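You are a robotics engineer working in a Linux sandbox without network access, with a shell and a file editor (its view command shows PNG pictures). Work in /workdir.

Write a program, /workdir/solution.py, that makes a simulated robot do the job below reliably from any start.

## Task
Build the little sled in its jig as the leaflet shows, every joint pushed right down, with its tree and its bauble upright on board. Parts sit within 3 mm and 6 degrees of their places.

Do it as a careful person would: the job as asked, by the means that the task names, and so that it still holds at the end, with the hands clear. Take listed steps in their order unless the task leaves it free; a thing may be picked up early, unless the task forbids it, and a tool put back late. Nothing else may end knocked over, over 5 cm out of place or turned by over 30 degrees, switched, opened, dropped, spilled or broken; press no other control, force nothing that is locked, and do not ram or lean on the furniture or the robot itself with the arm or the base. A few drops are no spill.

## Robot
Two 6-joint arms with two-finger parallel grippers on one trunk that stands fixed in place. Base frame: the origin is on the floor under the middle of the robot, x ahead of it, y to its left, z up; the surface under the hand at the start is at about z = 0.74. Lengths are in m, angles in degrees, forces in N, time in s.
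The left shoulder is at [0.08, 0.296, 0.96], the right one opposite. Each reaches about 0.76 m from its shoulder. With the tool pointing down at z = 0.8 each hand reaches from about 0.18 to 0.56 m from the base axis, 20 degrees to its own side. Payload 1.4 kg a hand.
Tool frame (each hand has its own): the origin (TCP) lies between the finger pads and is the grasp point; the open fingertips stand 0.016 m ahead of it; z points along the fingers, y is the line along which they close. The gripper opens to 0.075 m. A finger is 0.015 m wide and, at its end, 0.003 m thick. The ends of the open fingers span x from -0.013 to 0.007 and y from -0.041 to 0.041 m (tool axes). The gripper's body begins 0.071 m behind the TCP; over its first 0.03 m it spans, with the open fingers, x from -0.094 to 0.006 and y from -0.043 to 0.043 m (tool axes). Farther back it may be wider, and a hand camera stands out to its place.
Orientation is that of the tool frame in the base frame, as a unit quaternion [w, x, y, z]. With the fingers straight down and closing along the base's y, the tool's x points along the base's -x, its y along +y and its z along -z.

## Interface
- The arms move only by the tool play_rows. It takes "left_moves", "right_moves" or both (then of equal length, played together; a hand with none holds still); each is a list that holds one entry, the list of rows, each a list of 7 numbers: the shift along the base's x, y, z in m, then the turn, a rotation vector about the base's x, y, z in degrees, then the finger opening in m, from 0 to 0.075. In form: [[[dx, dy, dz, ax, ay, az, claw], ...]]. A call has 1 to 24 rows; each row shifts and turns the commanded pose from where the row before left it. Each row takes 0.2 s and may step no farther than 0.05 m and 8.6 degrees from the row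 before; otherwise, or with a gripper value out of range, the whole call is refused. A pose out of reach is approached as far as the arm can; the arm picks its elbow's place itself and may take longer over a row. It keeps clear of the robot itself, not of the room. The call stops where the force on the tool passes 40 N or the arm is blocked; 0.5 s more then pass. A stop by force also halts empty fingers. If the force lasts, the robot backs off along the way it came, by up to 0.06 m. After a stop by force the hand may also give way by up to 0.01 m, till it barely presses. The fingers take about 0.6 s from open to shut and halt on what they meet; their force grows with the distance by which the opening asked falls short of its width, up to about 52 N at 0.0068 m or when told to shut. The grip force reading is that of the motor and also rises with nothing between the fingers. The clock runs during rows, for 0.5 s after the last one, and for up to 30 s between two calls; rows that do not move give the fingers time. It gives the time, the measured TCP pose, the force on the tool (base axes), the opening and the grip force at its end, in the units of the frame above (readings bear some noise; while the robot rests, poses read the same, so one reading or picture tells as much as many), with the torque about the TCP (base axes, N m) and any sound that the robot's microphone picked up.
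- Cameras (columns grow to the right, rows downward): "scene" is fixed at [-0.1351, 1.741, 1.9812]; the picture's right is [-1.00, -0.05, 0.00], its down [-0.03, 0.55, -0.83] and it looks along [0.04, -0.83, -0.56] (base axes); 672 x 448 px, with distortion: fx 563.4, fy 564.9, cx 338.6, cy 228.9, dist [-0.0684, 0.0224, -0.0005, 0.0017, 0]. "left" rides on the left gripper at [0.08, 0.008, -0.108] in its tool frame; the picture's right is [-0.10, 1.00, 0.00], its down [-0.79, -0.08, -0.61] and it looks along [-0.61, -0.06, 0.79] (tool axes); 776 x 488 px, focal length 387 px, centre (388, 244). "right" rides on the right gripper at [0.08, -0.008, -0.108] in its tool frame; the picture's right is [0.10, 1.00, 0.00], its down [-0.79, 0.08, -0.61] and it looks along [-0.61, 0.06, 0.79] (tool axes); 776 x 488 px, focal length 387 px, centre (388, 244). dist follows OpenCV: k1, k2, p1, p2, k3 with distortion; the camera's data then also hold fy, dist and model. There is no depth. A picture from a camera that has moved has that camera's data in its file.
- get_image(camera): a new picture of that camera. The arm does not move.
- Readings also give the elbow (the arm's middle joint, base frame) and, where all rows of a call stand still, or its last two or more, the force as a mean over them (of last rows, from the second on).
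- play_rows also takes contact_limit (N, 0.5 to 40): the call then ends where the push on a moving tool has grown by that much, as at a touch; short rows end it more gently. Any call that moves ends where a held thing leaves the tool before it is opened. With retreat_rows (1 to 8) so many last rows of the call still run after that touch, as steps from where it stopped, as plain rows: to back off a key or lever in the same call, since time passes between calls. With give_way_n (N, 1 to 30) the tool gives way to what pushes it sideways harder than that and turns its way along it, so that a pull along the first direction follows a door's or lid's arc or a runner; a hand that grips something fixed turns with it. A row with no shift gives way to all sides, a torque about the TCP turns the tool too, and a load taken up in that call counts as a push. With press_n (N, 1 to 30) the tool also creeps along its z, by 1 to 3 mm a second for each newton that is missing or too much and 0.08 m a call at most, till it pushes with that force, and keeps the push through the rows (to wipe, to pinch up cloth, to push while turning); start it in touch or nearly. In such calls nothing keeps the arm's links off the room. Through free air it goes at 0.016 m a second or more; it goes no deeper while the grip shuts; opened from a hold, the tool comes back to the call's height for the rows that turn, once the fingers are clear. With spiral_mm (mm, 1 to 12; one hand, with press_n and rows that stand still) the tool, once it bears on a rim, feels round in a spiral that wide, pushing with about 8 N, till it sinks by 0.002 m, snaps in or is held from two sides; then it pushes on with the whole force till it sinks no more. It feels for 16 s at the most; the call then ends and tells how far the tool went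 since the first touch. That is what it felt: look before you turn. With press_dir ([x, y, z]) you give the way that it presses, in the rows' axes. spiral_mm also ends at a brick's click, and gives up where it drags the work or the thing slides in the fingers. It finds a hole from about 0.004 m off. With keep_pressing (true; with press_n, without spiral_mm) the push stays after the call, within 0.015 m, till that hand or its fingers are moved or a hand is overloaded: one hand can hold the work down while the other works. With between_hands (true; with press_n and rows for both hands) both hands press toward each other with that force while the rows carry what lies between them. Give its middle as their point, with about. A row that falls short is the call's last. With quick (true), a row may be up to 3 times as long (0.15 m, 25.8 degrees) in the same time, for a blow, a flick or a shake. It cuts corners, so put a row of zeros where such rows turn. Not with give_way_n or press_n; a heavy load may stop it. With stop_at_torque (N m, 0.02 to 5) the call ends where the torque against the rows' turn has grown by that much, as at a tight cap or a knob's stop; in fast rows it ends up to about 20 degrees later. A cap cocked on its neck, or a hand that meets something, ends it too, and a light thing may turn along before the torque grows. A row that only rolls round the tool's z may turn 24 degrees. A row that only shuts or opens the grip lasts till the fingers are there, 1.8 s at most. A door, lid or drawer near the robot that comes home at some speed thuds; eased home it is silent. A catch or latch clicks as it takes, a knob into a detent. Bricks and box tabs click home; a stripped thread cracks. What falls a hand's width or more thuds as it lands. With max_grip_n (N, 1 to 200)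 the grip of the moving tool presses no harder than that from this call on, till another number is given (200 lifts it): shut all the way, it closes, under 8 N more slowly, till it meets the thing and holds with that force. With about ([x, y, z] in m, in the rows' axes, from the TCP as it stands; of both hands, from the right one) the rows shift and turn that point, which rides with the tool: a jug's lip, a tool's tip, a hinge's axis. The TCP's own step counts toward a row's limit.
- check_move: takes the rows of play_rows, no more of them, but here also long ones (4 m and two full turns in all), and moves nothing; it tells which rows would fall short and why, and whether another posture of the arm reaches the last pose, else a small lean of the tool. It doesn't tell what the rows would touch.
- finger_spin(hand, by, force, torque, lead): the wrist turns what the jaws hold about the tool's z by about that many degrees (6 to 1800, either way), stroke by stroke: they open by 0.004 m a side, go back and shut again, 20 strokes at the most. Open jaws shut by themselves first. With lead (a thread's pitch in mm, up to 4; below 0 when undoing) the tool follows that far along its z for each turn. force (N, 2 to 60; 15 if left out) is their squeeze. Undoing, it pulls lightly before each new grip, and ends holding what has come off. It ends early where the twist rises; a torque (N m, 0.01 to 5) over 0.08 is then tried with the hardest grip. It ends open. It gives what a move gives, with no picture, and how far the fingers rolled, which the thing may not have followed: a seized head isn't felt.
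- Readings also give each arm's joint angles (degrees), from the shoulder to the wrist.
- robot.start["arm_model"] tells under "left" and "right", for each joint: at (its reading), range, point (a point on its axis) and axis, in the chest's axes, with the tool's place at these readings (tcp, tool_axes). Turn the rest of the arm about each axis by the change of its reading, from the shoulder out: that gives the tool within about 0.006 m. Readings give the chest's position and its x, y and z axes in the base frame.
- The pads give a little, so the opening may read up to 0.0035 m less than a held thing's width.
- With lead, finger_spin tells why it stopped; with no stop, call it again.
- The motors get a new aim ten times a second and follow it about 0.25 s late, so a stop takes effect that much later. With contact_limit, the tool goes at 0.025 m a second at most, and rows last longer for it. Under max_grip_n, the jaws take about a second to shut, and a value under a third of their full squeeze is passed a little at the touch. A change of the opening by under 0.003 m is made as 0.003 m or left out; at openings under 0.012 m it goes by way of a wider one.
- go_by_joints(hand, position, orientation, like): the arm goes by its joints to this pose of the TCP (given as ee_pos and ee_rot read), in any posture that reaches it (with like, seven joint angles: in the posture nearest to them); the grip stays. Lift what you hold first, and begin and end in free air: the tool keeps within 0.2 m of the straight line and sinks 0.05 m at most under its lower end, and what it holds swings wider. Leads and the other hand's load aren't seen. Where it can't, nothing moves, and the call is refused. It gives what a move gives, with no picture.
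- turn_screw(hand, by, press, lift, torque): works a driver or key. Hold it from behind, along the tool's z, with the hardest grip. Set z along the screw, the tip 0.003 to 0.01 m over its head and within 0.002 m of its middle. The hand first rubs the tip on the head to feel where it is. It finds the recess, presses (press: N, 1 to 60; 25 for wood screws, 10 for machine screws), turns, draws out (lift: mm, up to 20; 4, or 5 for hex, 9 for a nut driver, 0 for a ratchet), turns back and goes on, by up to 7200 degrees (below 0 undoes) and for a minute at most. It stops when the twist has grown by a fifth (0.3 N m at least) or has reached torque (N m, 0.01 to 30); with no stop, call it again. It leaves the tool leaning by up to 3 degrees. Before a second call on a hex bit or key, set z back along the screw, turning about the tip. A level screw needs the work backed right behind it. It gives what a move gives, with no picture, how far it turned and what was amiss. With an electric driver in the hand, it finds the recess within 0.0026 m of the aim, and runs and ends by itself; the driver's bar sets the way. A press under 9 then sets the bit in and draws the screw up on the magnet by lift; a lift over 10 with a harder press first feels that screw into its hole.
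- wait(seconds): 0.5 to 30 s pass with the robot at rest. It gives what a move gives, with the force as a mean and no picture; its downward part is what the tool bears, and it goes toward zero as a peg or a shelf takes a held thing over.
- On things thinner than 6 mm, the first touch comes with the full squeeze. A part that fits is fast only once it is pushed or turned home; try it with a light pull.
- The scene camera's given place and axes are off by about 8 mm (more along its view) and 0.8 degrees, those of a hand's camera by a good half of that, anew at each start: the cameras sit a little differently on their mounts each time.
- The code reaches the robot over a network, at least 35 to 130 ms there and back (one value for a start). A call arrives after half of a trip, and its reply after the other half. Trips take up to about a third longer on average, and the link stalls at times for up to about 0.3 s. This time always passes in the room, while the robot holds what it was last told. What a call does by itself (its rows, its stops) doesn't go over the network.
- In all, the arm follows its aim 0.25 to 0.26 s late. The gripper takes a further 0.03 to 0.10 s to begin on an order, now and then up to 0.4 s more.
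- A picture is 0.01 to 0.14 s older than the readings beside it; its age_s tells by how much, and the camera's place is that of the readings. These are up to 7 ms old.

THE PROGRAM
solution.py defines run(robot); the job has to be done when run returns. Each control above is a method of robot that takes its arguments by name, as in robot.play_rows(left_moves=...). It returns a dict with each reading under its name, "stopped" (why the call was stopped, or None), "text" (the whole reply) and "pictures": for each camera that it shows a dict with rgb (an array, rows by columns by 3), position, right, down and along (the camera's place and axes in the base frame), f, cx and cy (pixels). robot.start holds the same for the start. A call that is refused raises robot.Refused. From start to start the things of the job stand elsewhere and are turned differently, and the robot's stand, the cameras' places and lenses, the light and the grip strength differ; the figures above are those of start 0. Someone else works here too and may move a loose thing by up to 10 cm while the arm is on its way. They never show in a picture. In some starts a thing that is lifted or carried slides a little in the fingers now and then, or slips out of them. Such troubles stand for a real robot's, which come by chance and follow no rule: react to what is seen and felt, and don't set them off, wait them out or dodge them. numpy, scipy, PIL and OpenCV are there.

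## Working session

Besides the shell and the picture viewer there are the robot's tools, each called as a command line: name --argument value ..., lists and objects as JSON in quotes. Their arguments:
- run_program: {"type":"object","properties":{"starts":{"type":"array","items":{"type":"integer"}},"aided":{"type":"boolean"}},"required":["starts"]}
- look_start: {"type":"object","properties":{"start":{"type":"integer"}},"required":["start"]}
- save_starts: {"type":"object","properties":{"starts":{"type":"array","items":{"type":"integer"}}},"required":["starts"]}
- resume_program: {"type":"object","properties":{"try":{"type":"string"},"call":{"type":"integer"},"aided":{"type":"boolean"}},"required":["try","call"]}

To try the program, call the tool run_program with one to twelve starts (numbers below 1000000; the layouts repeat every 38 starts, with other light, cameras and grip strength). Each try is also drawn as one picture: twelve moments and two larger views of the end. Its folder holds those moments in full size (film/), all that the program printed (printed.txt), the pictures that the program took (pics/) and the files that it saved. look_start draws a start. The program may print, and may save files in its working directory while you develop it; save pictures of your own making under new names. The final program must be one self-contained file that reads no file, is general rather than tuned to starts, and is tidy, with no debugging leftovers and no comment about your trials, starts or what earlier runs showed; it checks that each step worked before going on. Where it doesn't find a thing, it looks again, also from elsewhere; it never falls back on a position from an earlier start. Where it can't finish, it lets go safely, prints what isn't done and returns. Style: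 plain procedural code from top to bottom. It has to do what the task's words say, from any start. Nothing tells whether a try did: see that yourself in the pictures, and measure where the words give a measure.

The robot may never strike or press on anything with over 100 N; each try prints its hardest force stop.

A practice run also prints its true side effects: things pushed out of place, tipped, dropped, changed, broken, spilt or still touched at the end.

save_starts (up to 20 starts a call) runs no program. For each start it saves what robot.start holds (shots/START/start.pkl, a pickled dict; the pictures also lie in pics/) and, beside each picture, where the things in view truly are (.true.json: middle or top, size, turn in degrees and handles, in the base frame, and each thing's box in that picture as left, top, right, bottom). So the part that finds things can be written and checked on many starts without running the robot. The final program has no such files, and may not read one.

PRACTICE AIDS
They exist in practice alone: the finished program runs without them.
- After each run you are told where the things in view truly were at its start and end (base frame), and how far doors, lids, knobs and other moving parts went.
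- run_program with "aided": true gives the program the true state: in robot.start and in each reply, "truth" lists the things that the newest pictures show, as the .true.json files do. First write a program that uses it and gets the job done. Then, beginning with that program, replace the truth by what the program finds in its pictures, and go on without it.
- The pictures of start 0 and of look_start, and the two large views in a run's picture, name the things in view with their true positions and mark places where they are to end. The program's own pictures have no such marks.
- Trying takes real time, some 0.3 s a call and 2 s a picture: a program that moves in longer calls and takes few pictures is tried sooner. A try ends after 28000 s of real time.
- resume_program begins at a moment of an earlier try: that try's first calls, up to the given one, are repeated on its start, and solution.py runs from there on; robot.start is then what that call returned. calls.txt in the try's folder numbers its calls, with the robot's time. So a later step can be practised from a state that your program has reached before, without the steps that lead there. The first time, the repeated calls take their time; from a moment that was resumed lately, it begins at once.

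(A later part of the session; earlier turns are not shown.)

```bash
cd /workdir; ls; wc -l src/*.py dev/*.py exp/*.py; cat src/p1_shapes.py
```

```text
build.py
dev
exp
pics
runs
shots
solution.py
src
start0
tab.py
tab2.py
  294 src/p1_shapes.py
  244 src/p2_vision.py
  176 src/p3_arms.py
  117 dev/aid.py
   42 dev/ba.py
  101 dev/core0.py
   32 dev/kin.py
   14 dev/lay.py
   41 dev/lib0.py
   13 dev/load.py
    6 dev/m.py
    4 dev/plan1.py
   42 dev/shapes0.py
   25 dev/t1.py
   23 dev/t2.py
   17 dev/t3.py
   19 dev/t4.py
   26 dev/t5.py
   11 dev/t6.py
   25 dev/util.py
   23 exp/e1.py
   32 exp/e2.py
   35 exp/e3.py
    9 exp/e4.py
   22 exp/e5.py
   64 exp/e6.py
   21 exp/e7.py
 1478 total
"""Builds the little sled in its jig, in the order of the leaflet.

The hand cameras do all the measuring: the edges of known shapes are fitted to their pictures,
which places the hands, the loose parts and the part in the fingers relative to the jig.
World frame: the origin is on the table under the sled's deck, x to the sled's rear, z up.
Lengths are in metres (shapes are drawn in millimetres), angles in degrees.
"""
import cv2
import numpy as np
from scipy.linalg import block_diag
from scipy.spatial.transform import Rotation

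MM = 0.001
UP = np.array([0.0, 0.0, 1.0])


# ---------------------------------------------------------------- poses

def turn(x=0.0, y=0.0, z=0.0):
    """Rotation matrix for a rotation vector in degrees."""
    return Rotation.from_rotvec([x, y, z], degrees=True).as_matrix()


def turn_of(R):
    return Rotation.from_matrix(R).as_rotvec(degrees=True)


def pose(p=(0, 0, 0), R=np.eye(3)):
    T = np.eye(4)
    T[:3, :3], T[:3, 3] = R, p
    return T


def at(x=0.0, y=0.0, z=0.0, yaw=0.0):
    """Level pose from millimetres and degrees."""
    return pose(np.array([x, y, z]) * MM, turn(z=yaw))


def inv(T):
    return np.linalg.inv(T)


def apply(T, points):
    return np.asarray(points) @ T[:3, :3].T + T[:3, 3]


def twist(v):
    """Pose for a small shift (m) and turn (degrees)."""
    return pose(v[:3], turn(*v[3:]))


def twist_of(T):
    return np.r_[T[:3, 3], turn_of(T[:3, :3])]


def shifted(T, shift):
    return pose(T[:3, 3] + shift, T[:3, :3])


def gap(A, B):
    """Shift and turn, in the outer axes, that take pose A to pose B."""
    return np.r_[B[:3, 3] - A[:3, 3], turn_of(B[:3, :3] @ A[:3, :3].T)]


def between(A, B, share):
    d = gap(A, B) * share
    return pose(A[:3, 3] + d[:3], turn(*d[3:]) @ A[:3, :3])


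def norm(v):
    return np.linalg.norm(v, axis=-1)


def unit(v):
    return v / (norm(v)[..., None] + 1e-12)


def heading(v):
    return np.degrees(np.arctan2(v[1], v[0]))


def spread(shift, angle, lift=None, tilt=None):
    """Standard deviations of a pose, from millimetres and degrees."""
    lift, tilt = shift if lift is None else lift, angle if tilt is None else tilt
    return np.array([shift * MM, shift * MM, lift * MM, tilt, tilt, angle]) + 1e-7


# ---------------------------------------------------------------- shapes
# A shape holds points on its edges, each with the edge's direction, the normals and finishes of
# its two faces and its kind, and a list of solids for occlusion and clearance.

BOARD, BOARD_SIDE, PLY, BURNT, RED, BLUE, YARN, GOLD, BLACK = range(9)
TONE = np.array([0.7, 0.4, 0.55, 0.25, 0.55, 0.2, 0.55, 0.55, 0.2])
RIDGE, GROOVE, SMOOTH = range(3)
AXES = {"z": np.eye(3), "y": turn(x=90), "x": np.array([[0.0, 0, 1], [1, 0, 0], [0, 1, 0]])}
CELLS_PER_MM = 4


def arc(x, y, radius, start, end, count, radius_y=None):
    a = np.radians(np.linspace(start, end, count))
    return list(zip(x + radius * np.cos(a), y + (radius_y or radius) * np.sin(a)))


def disc(x, y, radius):
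    return arc(x, y, radius, 0, 345, 24)


def rectangle(x, y, length, width, radius=0):
    corners = ((1, 1, 0), (-1, 1, 90), (-1, -1, 180), (1, -1, 270))
    return [point for sx, sy, a in corners
            for point in arc(x + sx * (length / 2 - radius), y + sy * (width / 2 - radius), radius, a, a + 90,
                             5 if radius else 1)]


def edge_rows(start, end, normal_a, normal_b, kind, finish_a, finish_b, step=2.0):
    start, end = np.array(start, float), np.array(end, float)
    count = int(norm(end - start) / step + 0.7)
    return [[*(start + (i + 0.5) / count * (end - start)), *unit(end - start), *normal_a, *normal_b,
             kind, finish_a, finish_b] for i in range(count)]


def make_shape(rows, solids=(), axis="z"):
    rows, A = np.array(rows).reshape(-1, 15), AXES[axis]
    return {"point": rows[:, :3] @ A.T * MM, "along": rows[:, 3:6] @ A.T, "a": rows[:, 6:9] @ A.T,
            "b": rows[:, 9:12] @ A.T, "kind": rows[:, 12].astype(int), "finish": rows[:, 13:].astype(int),
            "solids": list(solids)}


def solid(rings, low, high, axis="z"):
    """An extruded outline with holes, as a map of the signed distance to that outline."""
    rings = [np.array(ring, float) for ring in rings]
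    corner, far = rings[0].min(0) - 1, rings[0].max(0) + 1
    mask = np.zeros(((far - corner)[::-1] * CELLS_PER_MM + 2).astype(int), np.uint8)
    cv2.fillPoly(mask, [np.round((ring - corner) * CELLS_PER_MM * 16).astype(np.int32) for ring in rings], 1, shift=4)
    depth = cv2.distanceTransform(1 - mask, cv2.DIST_L2, 5) - cv2.distanceTransform(mask, cv2.DIST_L2, 5)
    return {"T": pose(R=AXES[axis]), "low": np.r_[corner, low] * MM, "high": np.r_[far, high] * MM,
            "depth": depth * (MM / CELLS_PER_MM)}


def prism(outline, low, high, axis, face, side, holes=(), ends=(0, 1), walls=True, filled=True):
    rows = []
    for index, ring in enumerate([outline, *holes]):
        P = np.array(ring, float)
        if (cv2.contourArea(P.astype(np.float32), True) > 0) == (index > 0):
            P = P[::-1]
        Q = np.roll(P, -1, 0)
        along = np.c_[unit(Q - P), np.zeros(len(P))]
        out = np.cross(along, UP)
        for i in range(len(P)):
            for end in ends:
                z = (low, high)[end]
                rows += edge_rows([*P[i], z], [*Q[i], z], UP * (2 * end - 1), out[i], RIDGE, face, side)
            if walls:
                kind = SMOOTH if along[i] @ along[i - 1] > 0.85 else RIDGE if out[i - 1] @ along[i] < 0 else GROOVE
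                rows += edge_rows([*P[i], low], [*P[i], high], out[i - 1], out[i], kind, side, side)
    return make_shape(rows, [solid([outline, *holes], low, high, axis)] if filled else [], axis)


def cone(low, high, radius_low, radius_high, finish, ends=(0, 1), slices=1):
    rows, ring = [], np.c_[arc(0, 0, 1, 0, 350, 36), np.zeros(36)]
    out = unit(unit(ring + np.roll(ring, -1, 0)) + UP * (radius_low - radius_high) / (high - low))
    rims = ring * radius_low + UP * low, ring * radius_high + UP * high
    for i in range(36):
        rows += edge_rows(rims[0][i], rims[1][i], out[i - 1], out[i], SMOOTH, finish, finish)
        for end in ends:
            rows += edge_rows(rims[end][i], rims[end][(i + 1) % 36], UP * (2 * end - 1), out[i], RIDGE, finish, finish,
                              step=1.5)
    z = np.linspace(low, high, slices + 1)
    radii = np.interp((z[1:] + z[:-1]) / 2, (low, high), (radius_low, radius_high))
    return make_shape(rows, [solid([disc(0, 0, r)], z[i], z[i + 1]) for i, r in enumerate(radii)])


def joined(*shapes):
    shape = {key: np.concatenate([s[key] for s in shapes]) for key in shapes[0] if key != "solids"}
    return {**shape, "solids": [body for s in shapes for body in s["solids"]]}


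def board(outline, height, holes=()):
    return joined(prism(outline, 0, height, "z", BOARD, BOARD_SIDE, holes, ends=(1,), walls=False),
                  prism(outline, 0, height, "z", BOARD_SIDE, PLY, ends=(0,), walls=False, filled=False))


def notch(middle, mouth, bottom):
    lip = mouth + 2.1 * np.sign(bottom - mouth)
    return [(middle + 6.2, mouth), (middle + 4.15, lip), (middle + 4.15, bottom),
            (middle - 4.15, bottom), (middle - 4.15, lip), (middle - 6.2, mouth)]


POST, BACK_POST, FORK, GAUGE, PEG = 52.5, 89.5, -115.5, 40.0, 42.0
TREE_HOLE, BAUBLE_HOLE, BALL = -28.0, 20.0, 22.5
FEET = [(55, 0), *notch(GAUGE, 0, 10), *notch(-GAUGE, 0, 10), (-55, 0)]


def runner_shape():
    outline = [(BACK_POST + 12.6, 0)]
    for x in (BACK_POST, POST, -POST):
        outline += [(x + 12.6, 12), (x + 12.6, 50), *notch(x, 50, 40), (x - 12.6, 50), (x - 16, 12)]
    outline += arc(-65.5, 56, 44, -99, -166.5, 8)[:-1] + arc(FORK, 56, 12.5, -55, 70, 8)
    outline += [(FORK + 4.25, 52), (FORK - 4.25, 52)] + arc(FORK, 56, 12.5, 110, 245, 8)
    return prism(outline + arc(-65.5, 56, 56, -168, -90, 11)[1:], -4, 4, "y", PLY, BURNT)


def bearer_shape():
    pegs = [joined(prism(rectangle(0, y, 8, 8), 22, 29.5, "z", PLY, PLY, ends=()),
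                   prism(rectangle(0, y, 5.5, 5.5), 29.5, 32, "z", PLY, PLY, ends=(1,), walls=False))
            for y in (-PEG, 0, PEG)]
    return joined(prism(FEET + [(-55, 22), (55, 22)], -4, 4, "x", PLY, BURNT), *pegs)


def slat_shape(width, finish, holes=()):
    holes = [rectangle(-POST, 0, 8.3, 8.3), rectangle(POST, 0, 8.3, 8.3), *holes]
    return prism(rectangle(0, 0, 155, width, 4.4), 0, 6, "z", finish, BURNT, holes)


def tow_bar_shape():
    ends = [joined(prism(disc(0, 0, 3.9), *sorted((s * 34, s * 46)), "y", PLY, PLY, ends=()),
                   prism(rectangle(0, 0, 15.8, 15.8), *sorted((s * 46, s * 58)), "y", RED, RED)) for s in (-1, 1)]
    return joined(prism(disc(0, 0, 6.6), -33.7, 33.7, "y", RED, RED), *ends)


def bauble_shape():
    """The origin is the middle of the ball; the ball's outline depends on the view and is added later."""
    shape = cone(21.5, 30, 6.3, 6.3, GOLD, ends=(1,))
    for z in np.arange(-BALL, BALL, 5):
        shape["solids"].append(solid([disc(0, 0, np.sqrt(BALL ** 2 - (z + 2.5) ** 2) - 0.8)], z, z + 5))
    shape["solids"].append(solid([disc(0, 0, 1.5)], 30, 41))
    return {**shape, "ball": BALL * MM}


def jig_shape():
    slots = [rectangle(3.8, y, 197.2, 8.2) for y in (-GAUGE, GAUGE)]
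    arrow = [(-86, 0), (-66, -17.5), (-66, -6), (-50, -6), (-50, 6), (-66, 6), (-66, 17.5)]
    return joined(board(rectangle(-3, 0, 246.1, 136.2, 5), 16, slots),
                  prism(arrow, 16, 16.1, "z", BURNT, BOARD, ends=(1,), walls=False, filled=False))


def rack_shape():
    slots = [rectangle(x, 42, 9.4, 111.8) for x in (65, -15, -85)] + [rectangle(6.5, y, 197.5, 9.4) for y in (-85, -40)]
    return board(rectangle(0, 0, 241, 211, 5), 11, slots)


def slat_rest_shape():
    rails = [prism(rectangle(x, 0, 8, 170), 4, 13, "z", BOARD, BOARD_SIDE, ends=(1,)) for x in (-39, 39)]
    return joined(board(rectangle(0, 0, 130, 170), 4), *rails)


def make_shapes():
    return {
        "jig": jig_shape(), "rack": rack_shape(), "slat rest": slat_rest_shape(),
        "ornament rack": board(rectangle(0, 0, 58, 138, 4), 16, [disc(0, 38, 12), disc(0, -40, 4)]),
        "runner": runner_shape(), "bearer": bearer_shape(),
        "wide slat": slat_shape(32, PLY, [disc(TREE_HOLE, 0, 3.2), disc(BAUBLE_HOLE, 0, 10.3)]),
        "narrow slat": slat_shape(20, RED),
        "backrest": prism(FEET + arc(0, 49.6, 55, 180, 0, 25, 30.4), -4, 4, "x", RED, BURNT),
        "tow bar": tow_bar_shape(),
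        "tree": joined(cone(0, 11, 3, 3, PLY, ends=(0,)), cone(11, 22, 10.5, 10.5, BURNT, ends=(0,)),
                       cone(22, 75, 14, 3.2, YARN, slices=6)),
        "bauble": bauble_shape(),
    }


def depth_at(body, xy):
    cell = ((xy - body["low"][:2]) * (CELLS_PER_MM / MM) + 0.5).astype(int)
    rows, columns = body["depth"].shape
    return body["depth"][cell[..., 1].clip(0, rows - 1), cell[..., 0].clip(0, columns - 1)]


def distance_to(shape, T, points, limit=0.04):
    """Signed distance from points to a shape at pose T, up to a limit."""
    result = np.full(len(points), limit)
    for body in shape["solids"]:
        P = apply(inv(T @ body["T"]), points)
        beyond = np.maximum(body["low"] - P, P - body["high"])
        near = np.flatnonzero(beyond.max(1) < limit)
        flat = depth_at(body, P[near, :2])
        flat = np.where(beyond[near, :2].max(1) > 0, np.hypot(flat, norm(beyond[near, :2].clip(0))), flat)
        d = np.c_[flat, beyond[near, 2]]
        result[near] = np.minimum(result[near], norm(d.clip(0)) + d.max(1).clip(None, 0))
    return result


def hidden_by(shape, T, points):
    """Which points (camera frame) lie behind or inside a shape at pose T."""
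    hidden, steps = np.zeros(len(points), bool), (np.arange(20) + 0.5) / 20
    for body in shape["solids"]:
        M = inv(T @ body["T"])
        eye, ray = M[:3, 3], points @ M[:3, :3].T + 1e-12
        t0, t1 = (body["low"] + 0.15 * MM - eye) / ray, (body["high"] - 0.15 * MM - eye) / ray
        enter, leave = np.minimum(t0, t1).max(1).clip(0), np.maximum(t0, t1).min(1).clip(None, 0.998)
        k = np.flatnonzero((enter < leave) & ~hidden)
        t = enter[k, None] + (leave - enter)[k, None] * steps
        hidden[k] = (depth_at(body, eye[:2] + t[..., None] * ray[k, None, :2]) < -0.4 * MM).any(1)
    return hidden
```

```bash
cd /workdir; cat src/p2_vision.py
```

```text
# ---------------------------------------------------------------- what the program knows
# THINGS: name -> kind, world pose "T", its uncertainty "sd", and for a held thing "hand" and its
# pose "in_hand". ARMS: hand -> arm model, calibration, last readings and the grip's world pose "T".

SHAPES, THINGS, ARMS, STATE = {}, {}, {}, {}
HANDS = ("left", "right")


def add_thing(name, kind, T, sd):
    THINGS[name] = {"kind": kind, "shape": SHAPES[kind], "T": T, "sd": sd, "hand": None}


def place_of(name):
    thing = THINGS[name]
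    return ARMS[thing["hand"]]["T"] @ thing["in_hand"] if thing["hand"] else thing["T"]


# ---------------------------------------------------------------- the gripper, in its own frame
# The origin lies between the pads, 16 mm behind the middle of the fingertips; the axes are the tool's.

FINGER_Z = np.array([16, 10.5, 2, -6, -14, -20.6, -27, -37.8, -47, -62])
FINGER_THICKNESS = np.array([2.8, 4.1, 5.55, 6.95, 8.85, 11.65, 14.2, 18.75, 22.85, 26])


def finger_back(z):
    return -5 - (16 - z) * 0.933


def finger_shape(width):
    """The fingers' edges that the hand's own camera sees against the background."""
    rows = []
    for s in (-1, 1):
        y, inward = s * width / MM / 2, np.array([0, -s, 0])
        rows += edge_rows((5, y, 16), (-5, y, 16), inward, UP, RIDGE, BLACK, BLACK, 1)
        rows += edge_rows((-5, y, 16), (finger_back(-4), y, -4), inward, (-0.73, 0, 0.68), RIDGE, BLACK, BLACK, 1)
        outer = np.c_[np.full(8, 5), y + s * FINGER_THICKNESS[:8], FINGER_Z[:8]]
        for a, b in zip(outer, outer[1:]):
            rows += edge_rows(a, b, (1, 0, 0), -inward, RIDGE, BLACK, BLACK, 1)
        rows += edge_rows((5, y, 16), outer[0], (1, 0, 0), UP, RIDGE, BLACK, BLACK, 0.5)
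    return make_shape(rows)


def gripper_balls(width):
    """Centres and radii of balls that cover the fingers, the gripper's body and its camera."""
    balls = []
    for z in (14.5, 11, 7, 2, -3, -9, -16, -24, -33, -43, -54):
        r = np.interp(-z, -FINGER_Z, FINGER_THICKNESS) / 2
        back = finger_back(z) + 0.4 * r - 2
        for x in np.linspace(7 - r, back, int((7 - r - back) / max(r * 1.3, 3.5)) + 2):
            balls += [(x, s * (width / MM / 2 + r), z, r) for s in (-1, 1)]
    reach = max(33, width / MM / 2 + 20)
    balls += [(x, y, z, 12) for x in np.linspace(-84, -4, 6) for y in np.linspace(-reach, reach, 7) for z in (-76, -92)]
    balls += [(-44, 0, z, 36) for z in (-115, -140, -165, -190)]
    balls += [(x, 0, -118, 9) for x in range(0, 80, 12)] + [(86, y, -117, 17) for y in (-16, 0, 16)]
    return np.array(balls) * MM


# ---------------------------------------------------------------- pictures

def pixels(view, points):
    return points[..., :2] / points[..., 2:] * view["f"] + view["centre"]


def camera_of(view):
    """World pose of the camera; the view follows its arm's pose while that arm has not moved."""
    return view["T"] @ ARMS[view["hand"]]["camera"]


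def mask_fingers(view, margin=4):
    to_camera, mask = inv(ARMS[view["hand"]]["camera"]), np.zeros(view["rgb"].shape[:2], np.uint8)
    for s in (-1, 1):
        y = s * view["width"] / MM / 2
        for i in range(len(FINGER_Z) - 1):
            corners = [(x, y + s * t, FINGER_Z[k]) for k in (i, i + 1)
                       for x, t in ((5, 0), (5, FINGER_THICKNESS[k]), (finger_back(FINGER_Z[k]), min(FINGER_Z[k], 0) / 15))]
            uv = pixels(view, apply(to_camera, np.array(corners) * MM))
            cv2.fillConvexPoly(mask, cv2.convexHull(uv.round().astype(np.int32)), 1)
    base = pixels(view, apply(to_camera, np.array([(5, -70, -52), (5, 70, -52), (5, 70, -90), (5, -70, -90)]) * MM))
    cv2.fillConvexPoly(mask, base.round().astype(np.int32), 1)
    view["free"] = cv2.dilate(mask, np.ones((2 * margin + 1, 2 * margin + 1), np.uint8)) == 0


def make_view(hand, picture):
    arm = ARMS[hand]
    view = {"hand": hand, "rgb": picture["rgb"], "f": picture["f"], "T": arm["T"], "width": arm["width"],
            "centre": np.array([picture["cx"], picture["cy"]]) - 0.5, "joints": arm["joints"], "read": arm["read"],
            "smooth": cv2.GaussianBlur(np.sqrt(picture["rgb"].astype(np.float32) / 255), (0, 0), 0.7)}
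    mask_fingers(view)
    return view


def ball_outline(radius, centre):
    """The rim of a ball as a camera sees it: points, directions and outward normals."""
    sight, a = unit(centre), np.linspace(0, 2 * np.pi, 90, endpoint=False)[:, None]
    u = unit(np.cross(sight, (0, 1, 0)))
    out = np.cos(a) * u + np.sin(a) * np.cross(sight, u)
    ratio = radius / norm(centre)
    return centre - sight * radius * ratio + out * radius * np.sqrt(1 - ratio ** 2), np.cross(sight, out), out


def visible_edges(view, shape, T, blockers=(), masked=True):
    """The edge points in view of a shape at T (camera frame): points, picture normals, brighter side."""
    P, R = apply(T, shape["point"]), T[:3, :3]
    a, b, along = shape["a"] @ R.T, shape["b"] @ R.T, shape["along"] @ R.T
    sees_a, sees_b = (a * P).sum(1) < 0, (b * P).sum(1) < 0
    keep = np.choose(shape["kind"], [sees_a | sees_b, sees_a & sees_b, sees_a ^ sees_b])
    both, tone = sees_a & sees_b, TONE[shape["finish"]]
    rise = np.where(both, tone[:, 1] - tone[:, 0], 0.47 - np.where(sees_a, tone[:, 0], tone[:, 1]))
    toward = np.where(both[:, None], b - a, a + b) * (np.sign(rise) * (abs(rise) > 0.15))[:, None]
    P, along, toward = P[keep], along[keep], toward[keep]
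    if "ball" in shape:
        P, along, toward = (np.r_[old, new] for old, new in zip((P, along, toward), ball_outline(shape["ball"], T[:3, 3])))
    k = np.flatnonzero(P[:, 2] > 0.03)
    uv, size = pixels(view, P[k]), np.array(view["free"].shape[::-1])
    k = k[((uv > 3) & (uv < size - 4)).all(1)]
    if masked:
        uv = pixels(view, P[k]).round().astype(int)
        k = k[view["free"][uv[:, 1], uv[:, 0]]]
    for other, T_other in [(shape, T), *blockers]:
        k = k[~hidden_by(other, T_other, P[k])]
    k = k[norm(np.cross(unit(P[k]), along[k])) > 0.25]
    P, uv = P[k], pixels(view, P[k])
    normal = unit(pixels(view, P + along[k] * MM) - uv)[:, ::-1] * (-1, 1)
    return P, normal, np.sign(((pixels(view, P + toward[k] * MM) - uv) * normal).sum(1))


def edge_peaks(view, uv, normal, brighter, reach, keep=5):
    """Offsets (px) and strengths (0 to 1) of the strongest edges along each normal."""
    s, profile = np.arange(-reach - 1, reach + 1.1, 0.5), 0
    for aside in (-1.5, 0, 1.5):
        q = (uv[:, None] + aside * normal[:, None, ::-1] * (1, -1) + s[:, None] * normal[:, None]).astype(np.float32)
        profile = profile + cv2.remap(view["smooth"], q[..., 0], q[..., 1], cv2.INTER_LINEAR,
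                                      borderMode=cv2.BORDER_REPLICATE) / 3
    step = profile[:, 2:] - profile[:, :-2]
    slope = norm(step)
    before, here, after = slope[:, :-2], slope[:, 1:-1], slope[:, 2:]
    strength = ((here >= after) & (here > before)) * np.clip((here - 0.008) / 0.03, 0, 1)
    strength *= np.where(step[:, 1:-1, 0] * brighter[:, None] < 0, 0.15, 1)
    offset = s[2:-2] + 0.25 * ((before - after) / np.minimum(before - 2 * here + after, -1e-9)).clip(-1, 1)
    best = np.argsort(-strength * (1 + here), 1)[:, :keep]
    return np.take_along_axis(offset, best, 1), np.take_along_axis(strength, best, 1)


def pixel_rows(view, P, normal, frame):
    """How far each edge point moves along its normal per twist (m, degrees) of a frame (camera axes)."""
    g = np.c_[normal, -(normal * P[:, :2]).sum(1) / P[:, 2]] * (view["f"] / P[:, 2:])
    return np.c_[g @ frame[:3, :3], np.radians(np.cross(P - frame[:3, 3], g) @ frame[:3, :3])]


def solve_edges(rows, offset, strength, prior, so_far, widths):
    """The twists that draw the edge points onto the peaks: step, inlier weights, information."""
    step = np.zeros(len(prior))
    for width in widths:
        pull = strength * np.exp(-0.5 * ((offset - (rows @ step)[:, None]) / width) ** 2)
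        total = pull.sum(1)
        target, weight = (pull * offset).sum(1) / (total + 1e-12), total / (total + 0.15)
        weighted = rows.T * (weight / (8 * width ** 2))
        information = weighted @ rows
        step = np.linalg.solve(information + prior, weighted @ target - prior @ so_far)
    return step, np.minimum(total * 1.5, 1), information


WIDE = ((26, (12, 10, 8, 8)), (16, (7, 6, 5, 4)), (10, (4, 3, 2.5, 2)), (5, (1.5, 1.2, 1, 1)), (3, (1, 0.8, 0.8)))
NEAR, FINE = WIDE[2:], WIDE[3:]


def fit_camera_mount(hand, views):
    """Places the camera on its gripper from the outline of the fingers."""
    arm, so_far, prior = ARMS[hand], np.zeros(6), np.diag(spread(4, 0.4) ** -2)
    for reach, widths in WIDE[:1] + WIDE:
        rows, peaks, T = [], [], inv(arm["camera"])
        for view in views:
            P, normal, brighter = visible_edges(view, finger_shape(view["width"]), T, masked=False)
            rows.append(-pixel_rows(view, P, normal, np.eye(4)))
            peaks.append(edge_peaks(view, pixels(view, P), normal, brighter, reach))
        step, inlier, _ = solve_edges(np.vstack(rows), *np.concatenate(peaks, 1), prior, so_far, widths)
        arm["camera"], so_far = arm["camera"] @ twist(step), so_far + step
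    for view in views:
        mask_fingers(view)
    return inlier.mean()


def fit(views, names, stages=NEAR):
    """Moves the hands and the named things, within their uncertainties, till their edges match the
    views. Returns for each thing the share of its edge points that match, and their number."""
    by_hand = {view["hand"]: view for view in views}
    column = {key: slice(6 * i, 6 * i + 6) for i, key in enumerate([*by_hand, *names])}
    prior = block_diag(*[inv(view["prior"]) for view in views], *[np.diag(THINGS[name]["sd"] ** -2) for name in names])
    so_far, result = np.zeros(len(prior)), {name: (0.0, 0) for name in names}
    grip = lambda hand: by_hand[hand]["T"] if hand in by_hand else ARMS[hand]["T"]
    for reach, widths in stages:
        rows, peaks, owners = [], [], []
        places = {name: grip(t["hand"]) @ t["in_hand"] if t["hand"] else t["T"] for name, t in THINGS.items()}
        for view in views:
            to_camera = inv(camera_of(view))
            scene = {name: (THINGS[name]["shape"], to_camera @ T) for name, T in places.items()}
            for name in names:
                P, normal, brighter = visible_edges(view, *scene[name], [scene[n] for n in scene if n != name])
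                for other in HANDS:
                    if other != view["hand"] and len(P):
                        k = ~behind_gripper(other, to_camera @ grip(other), P)
                        P, normal, brighter = P[k], normal[k], brighter[k]
                if len(P) < 5:
                    continue
                holder, J = THINGS[name]["hand"], np.zeros((len(P), len(prior)))
                frame = grip(holder) if holder else pose(places[name][:3, 3])
                J[:, column[name]] = pixel_rows(view, P, normal, to_camera @ frame)
                if holder in by_hand:
                    J[:, column[holder]] = J[:, column[name]]
                J[:, column[view["hand"]]] -= pixel_rows(view, P, normal, to_camera @ view["T"])
                rows.append(J)
                peaks.append(edge_peaks(view, pixels(view, P), normal, brighter, reach))
                owners += [name] * len(P)
        if not rows:
            return result
        step, inlier, information = solve_edges(np.vstack(rows), *np.concatenate(peaks, 1), prior, so_far, widths)
        so_far += step
        for view in views:
            view["T"] = view["T"] @ twist(step[column[view["hand"]]])
        for name in names:
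            thing, move = THINGS[name], twist(step[column[name]])
            if thing["hand"]:
                thing["in_hand"] = move @ thing["in_hand"]
            else:
                thing["T"] = pose(thing["T"][:3, 3]) @ move @ pose(R=thing["T"][:3, :3])
    covariance = inv(information + prior)
    for view in views:
        view["covariance"] = covariance[column[view["hand"]], column[view["hand"]]]
    for name in names:
        mine = inlier[np.array(owners) == name]
        result[name] = (mine.mean() if len(mine) else 0.0, len(mine))
        THINGS[name]["left_sd"] = np.sqrt(np.diag(covariance)[column[name]])
    return result


def behind_gripper(hand, T, points):
    """Which points (camera frame) the gripper at T hides."""
    balls = gripper_balls(ARMS[hand]["width"])
    centres, distance = apply(T, balls[:, :3]), norm(points)[:, None]
    along = np.clip(unit(points) @ centres.T, 0, distance)
    miss = (centres ** 2).sum(1) - 2 * along * (unit(points) @ centres.T) + along ** 2
    return (miss < (balls[:, 3] + 1.2 * MM) ** 2).any(1)
```

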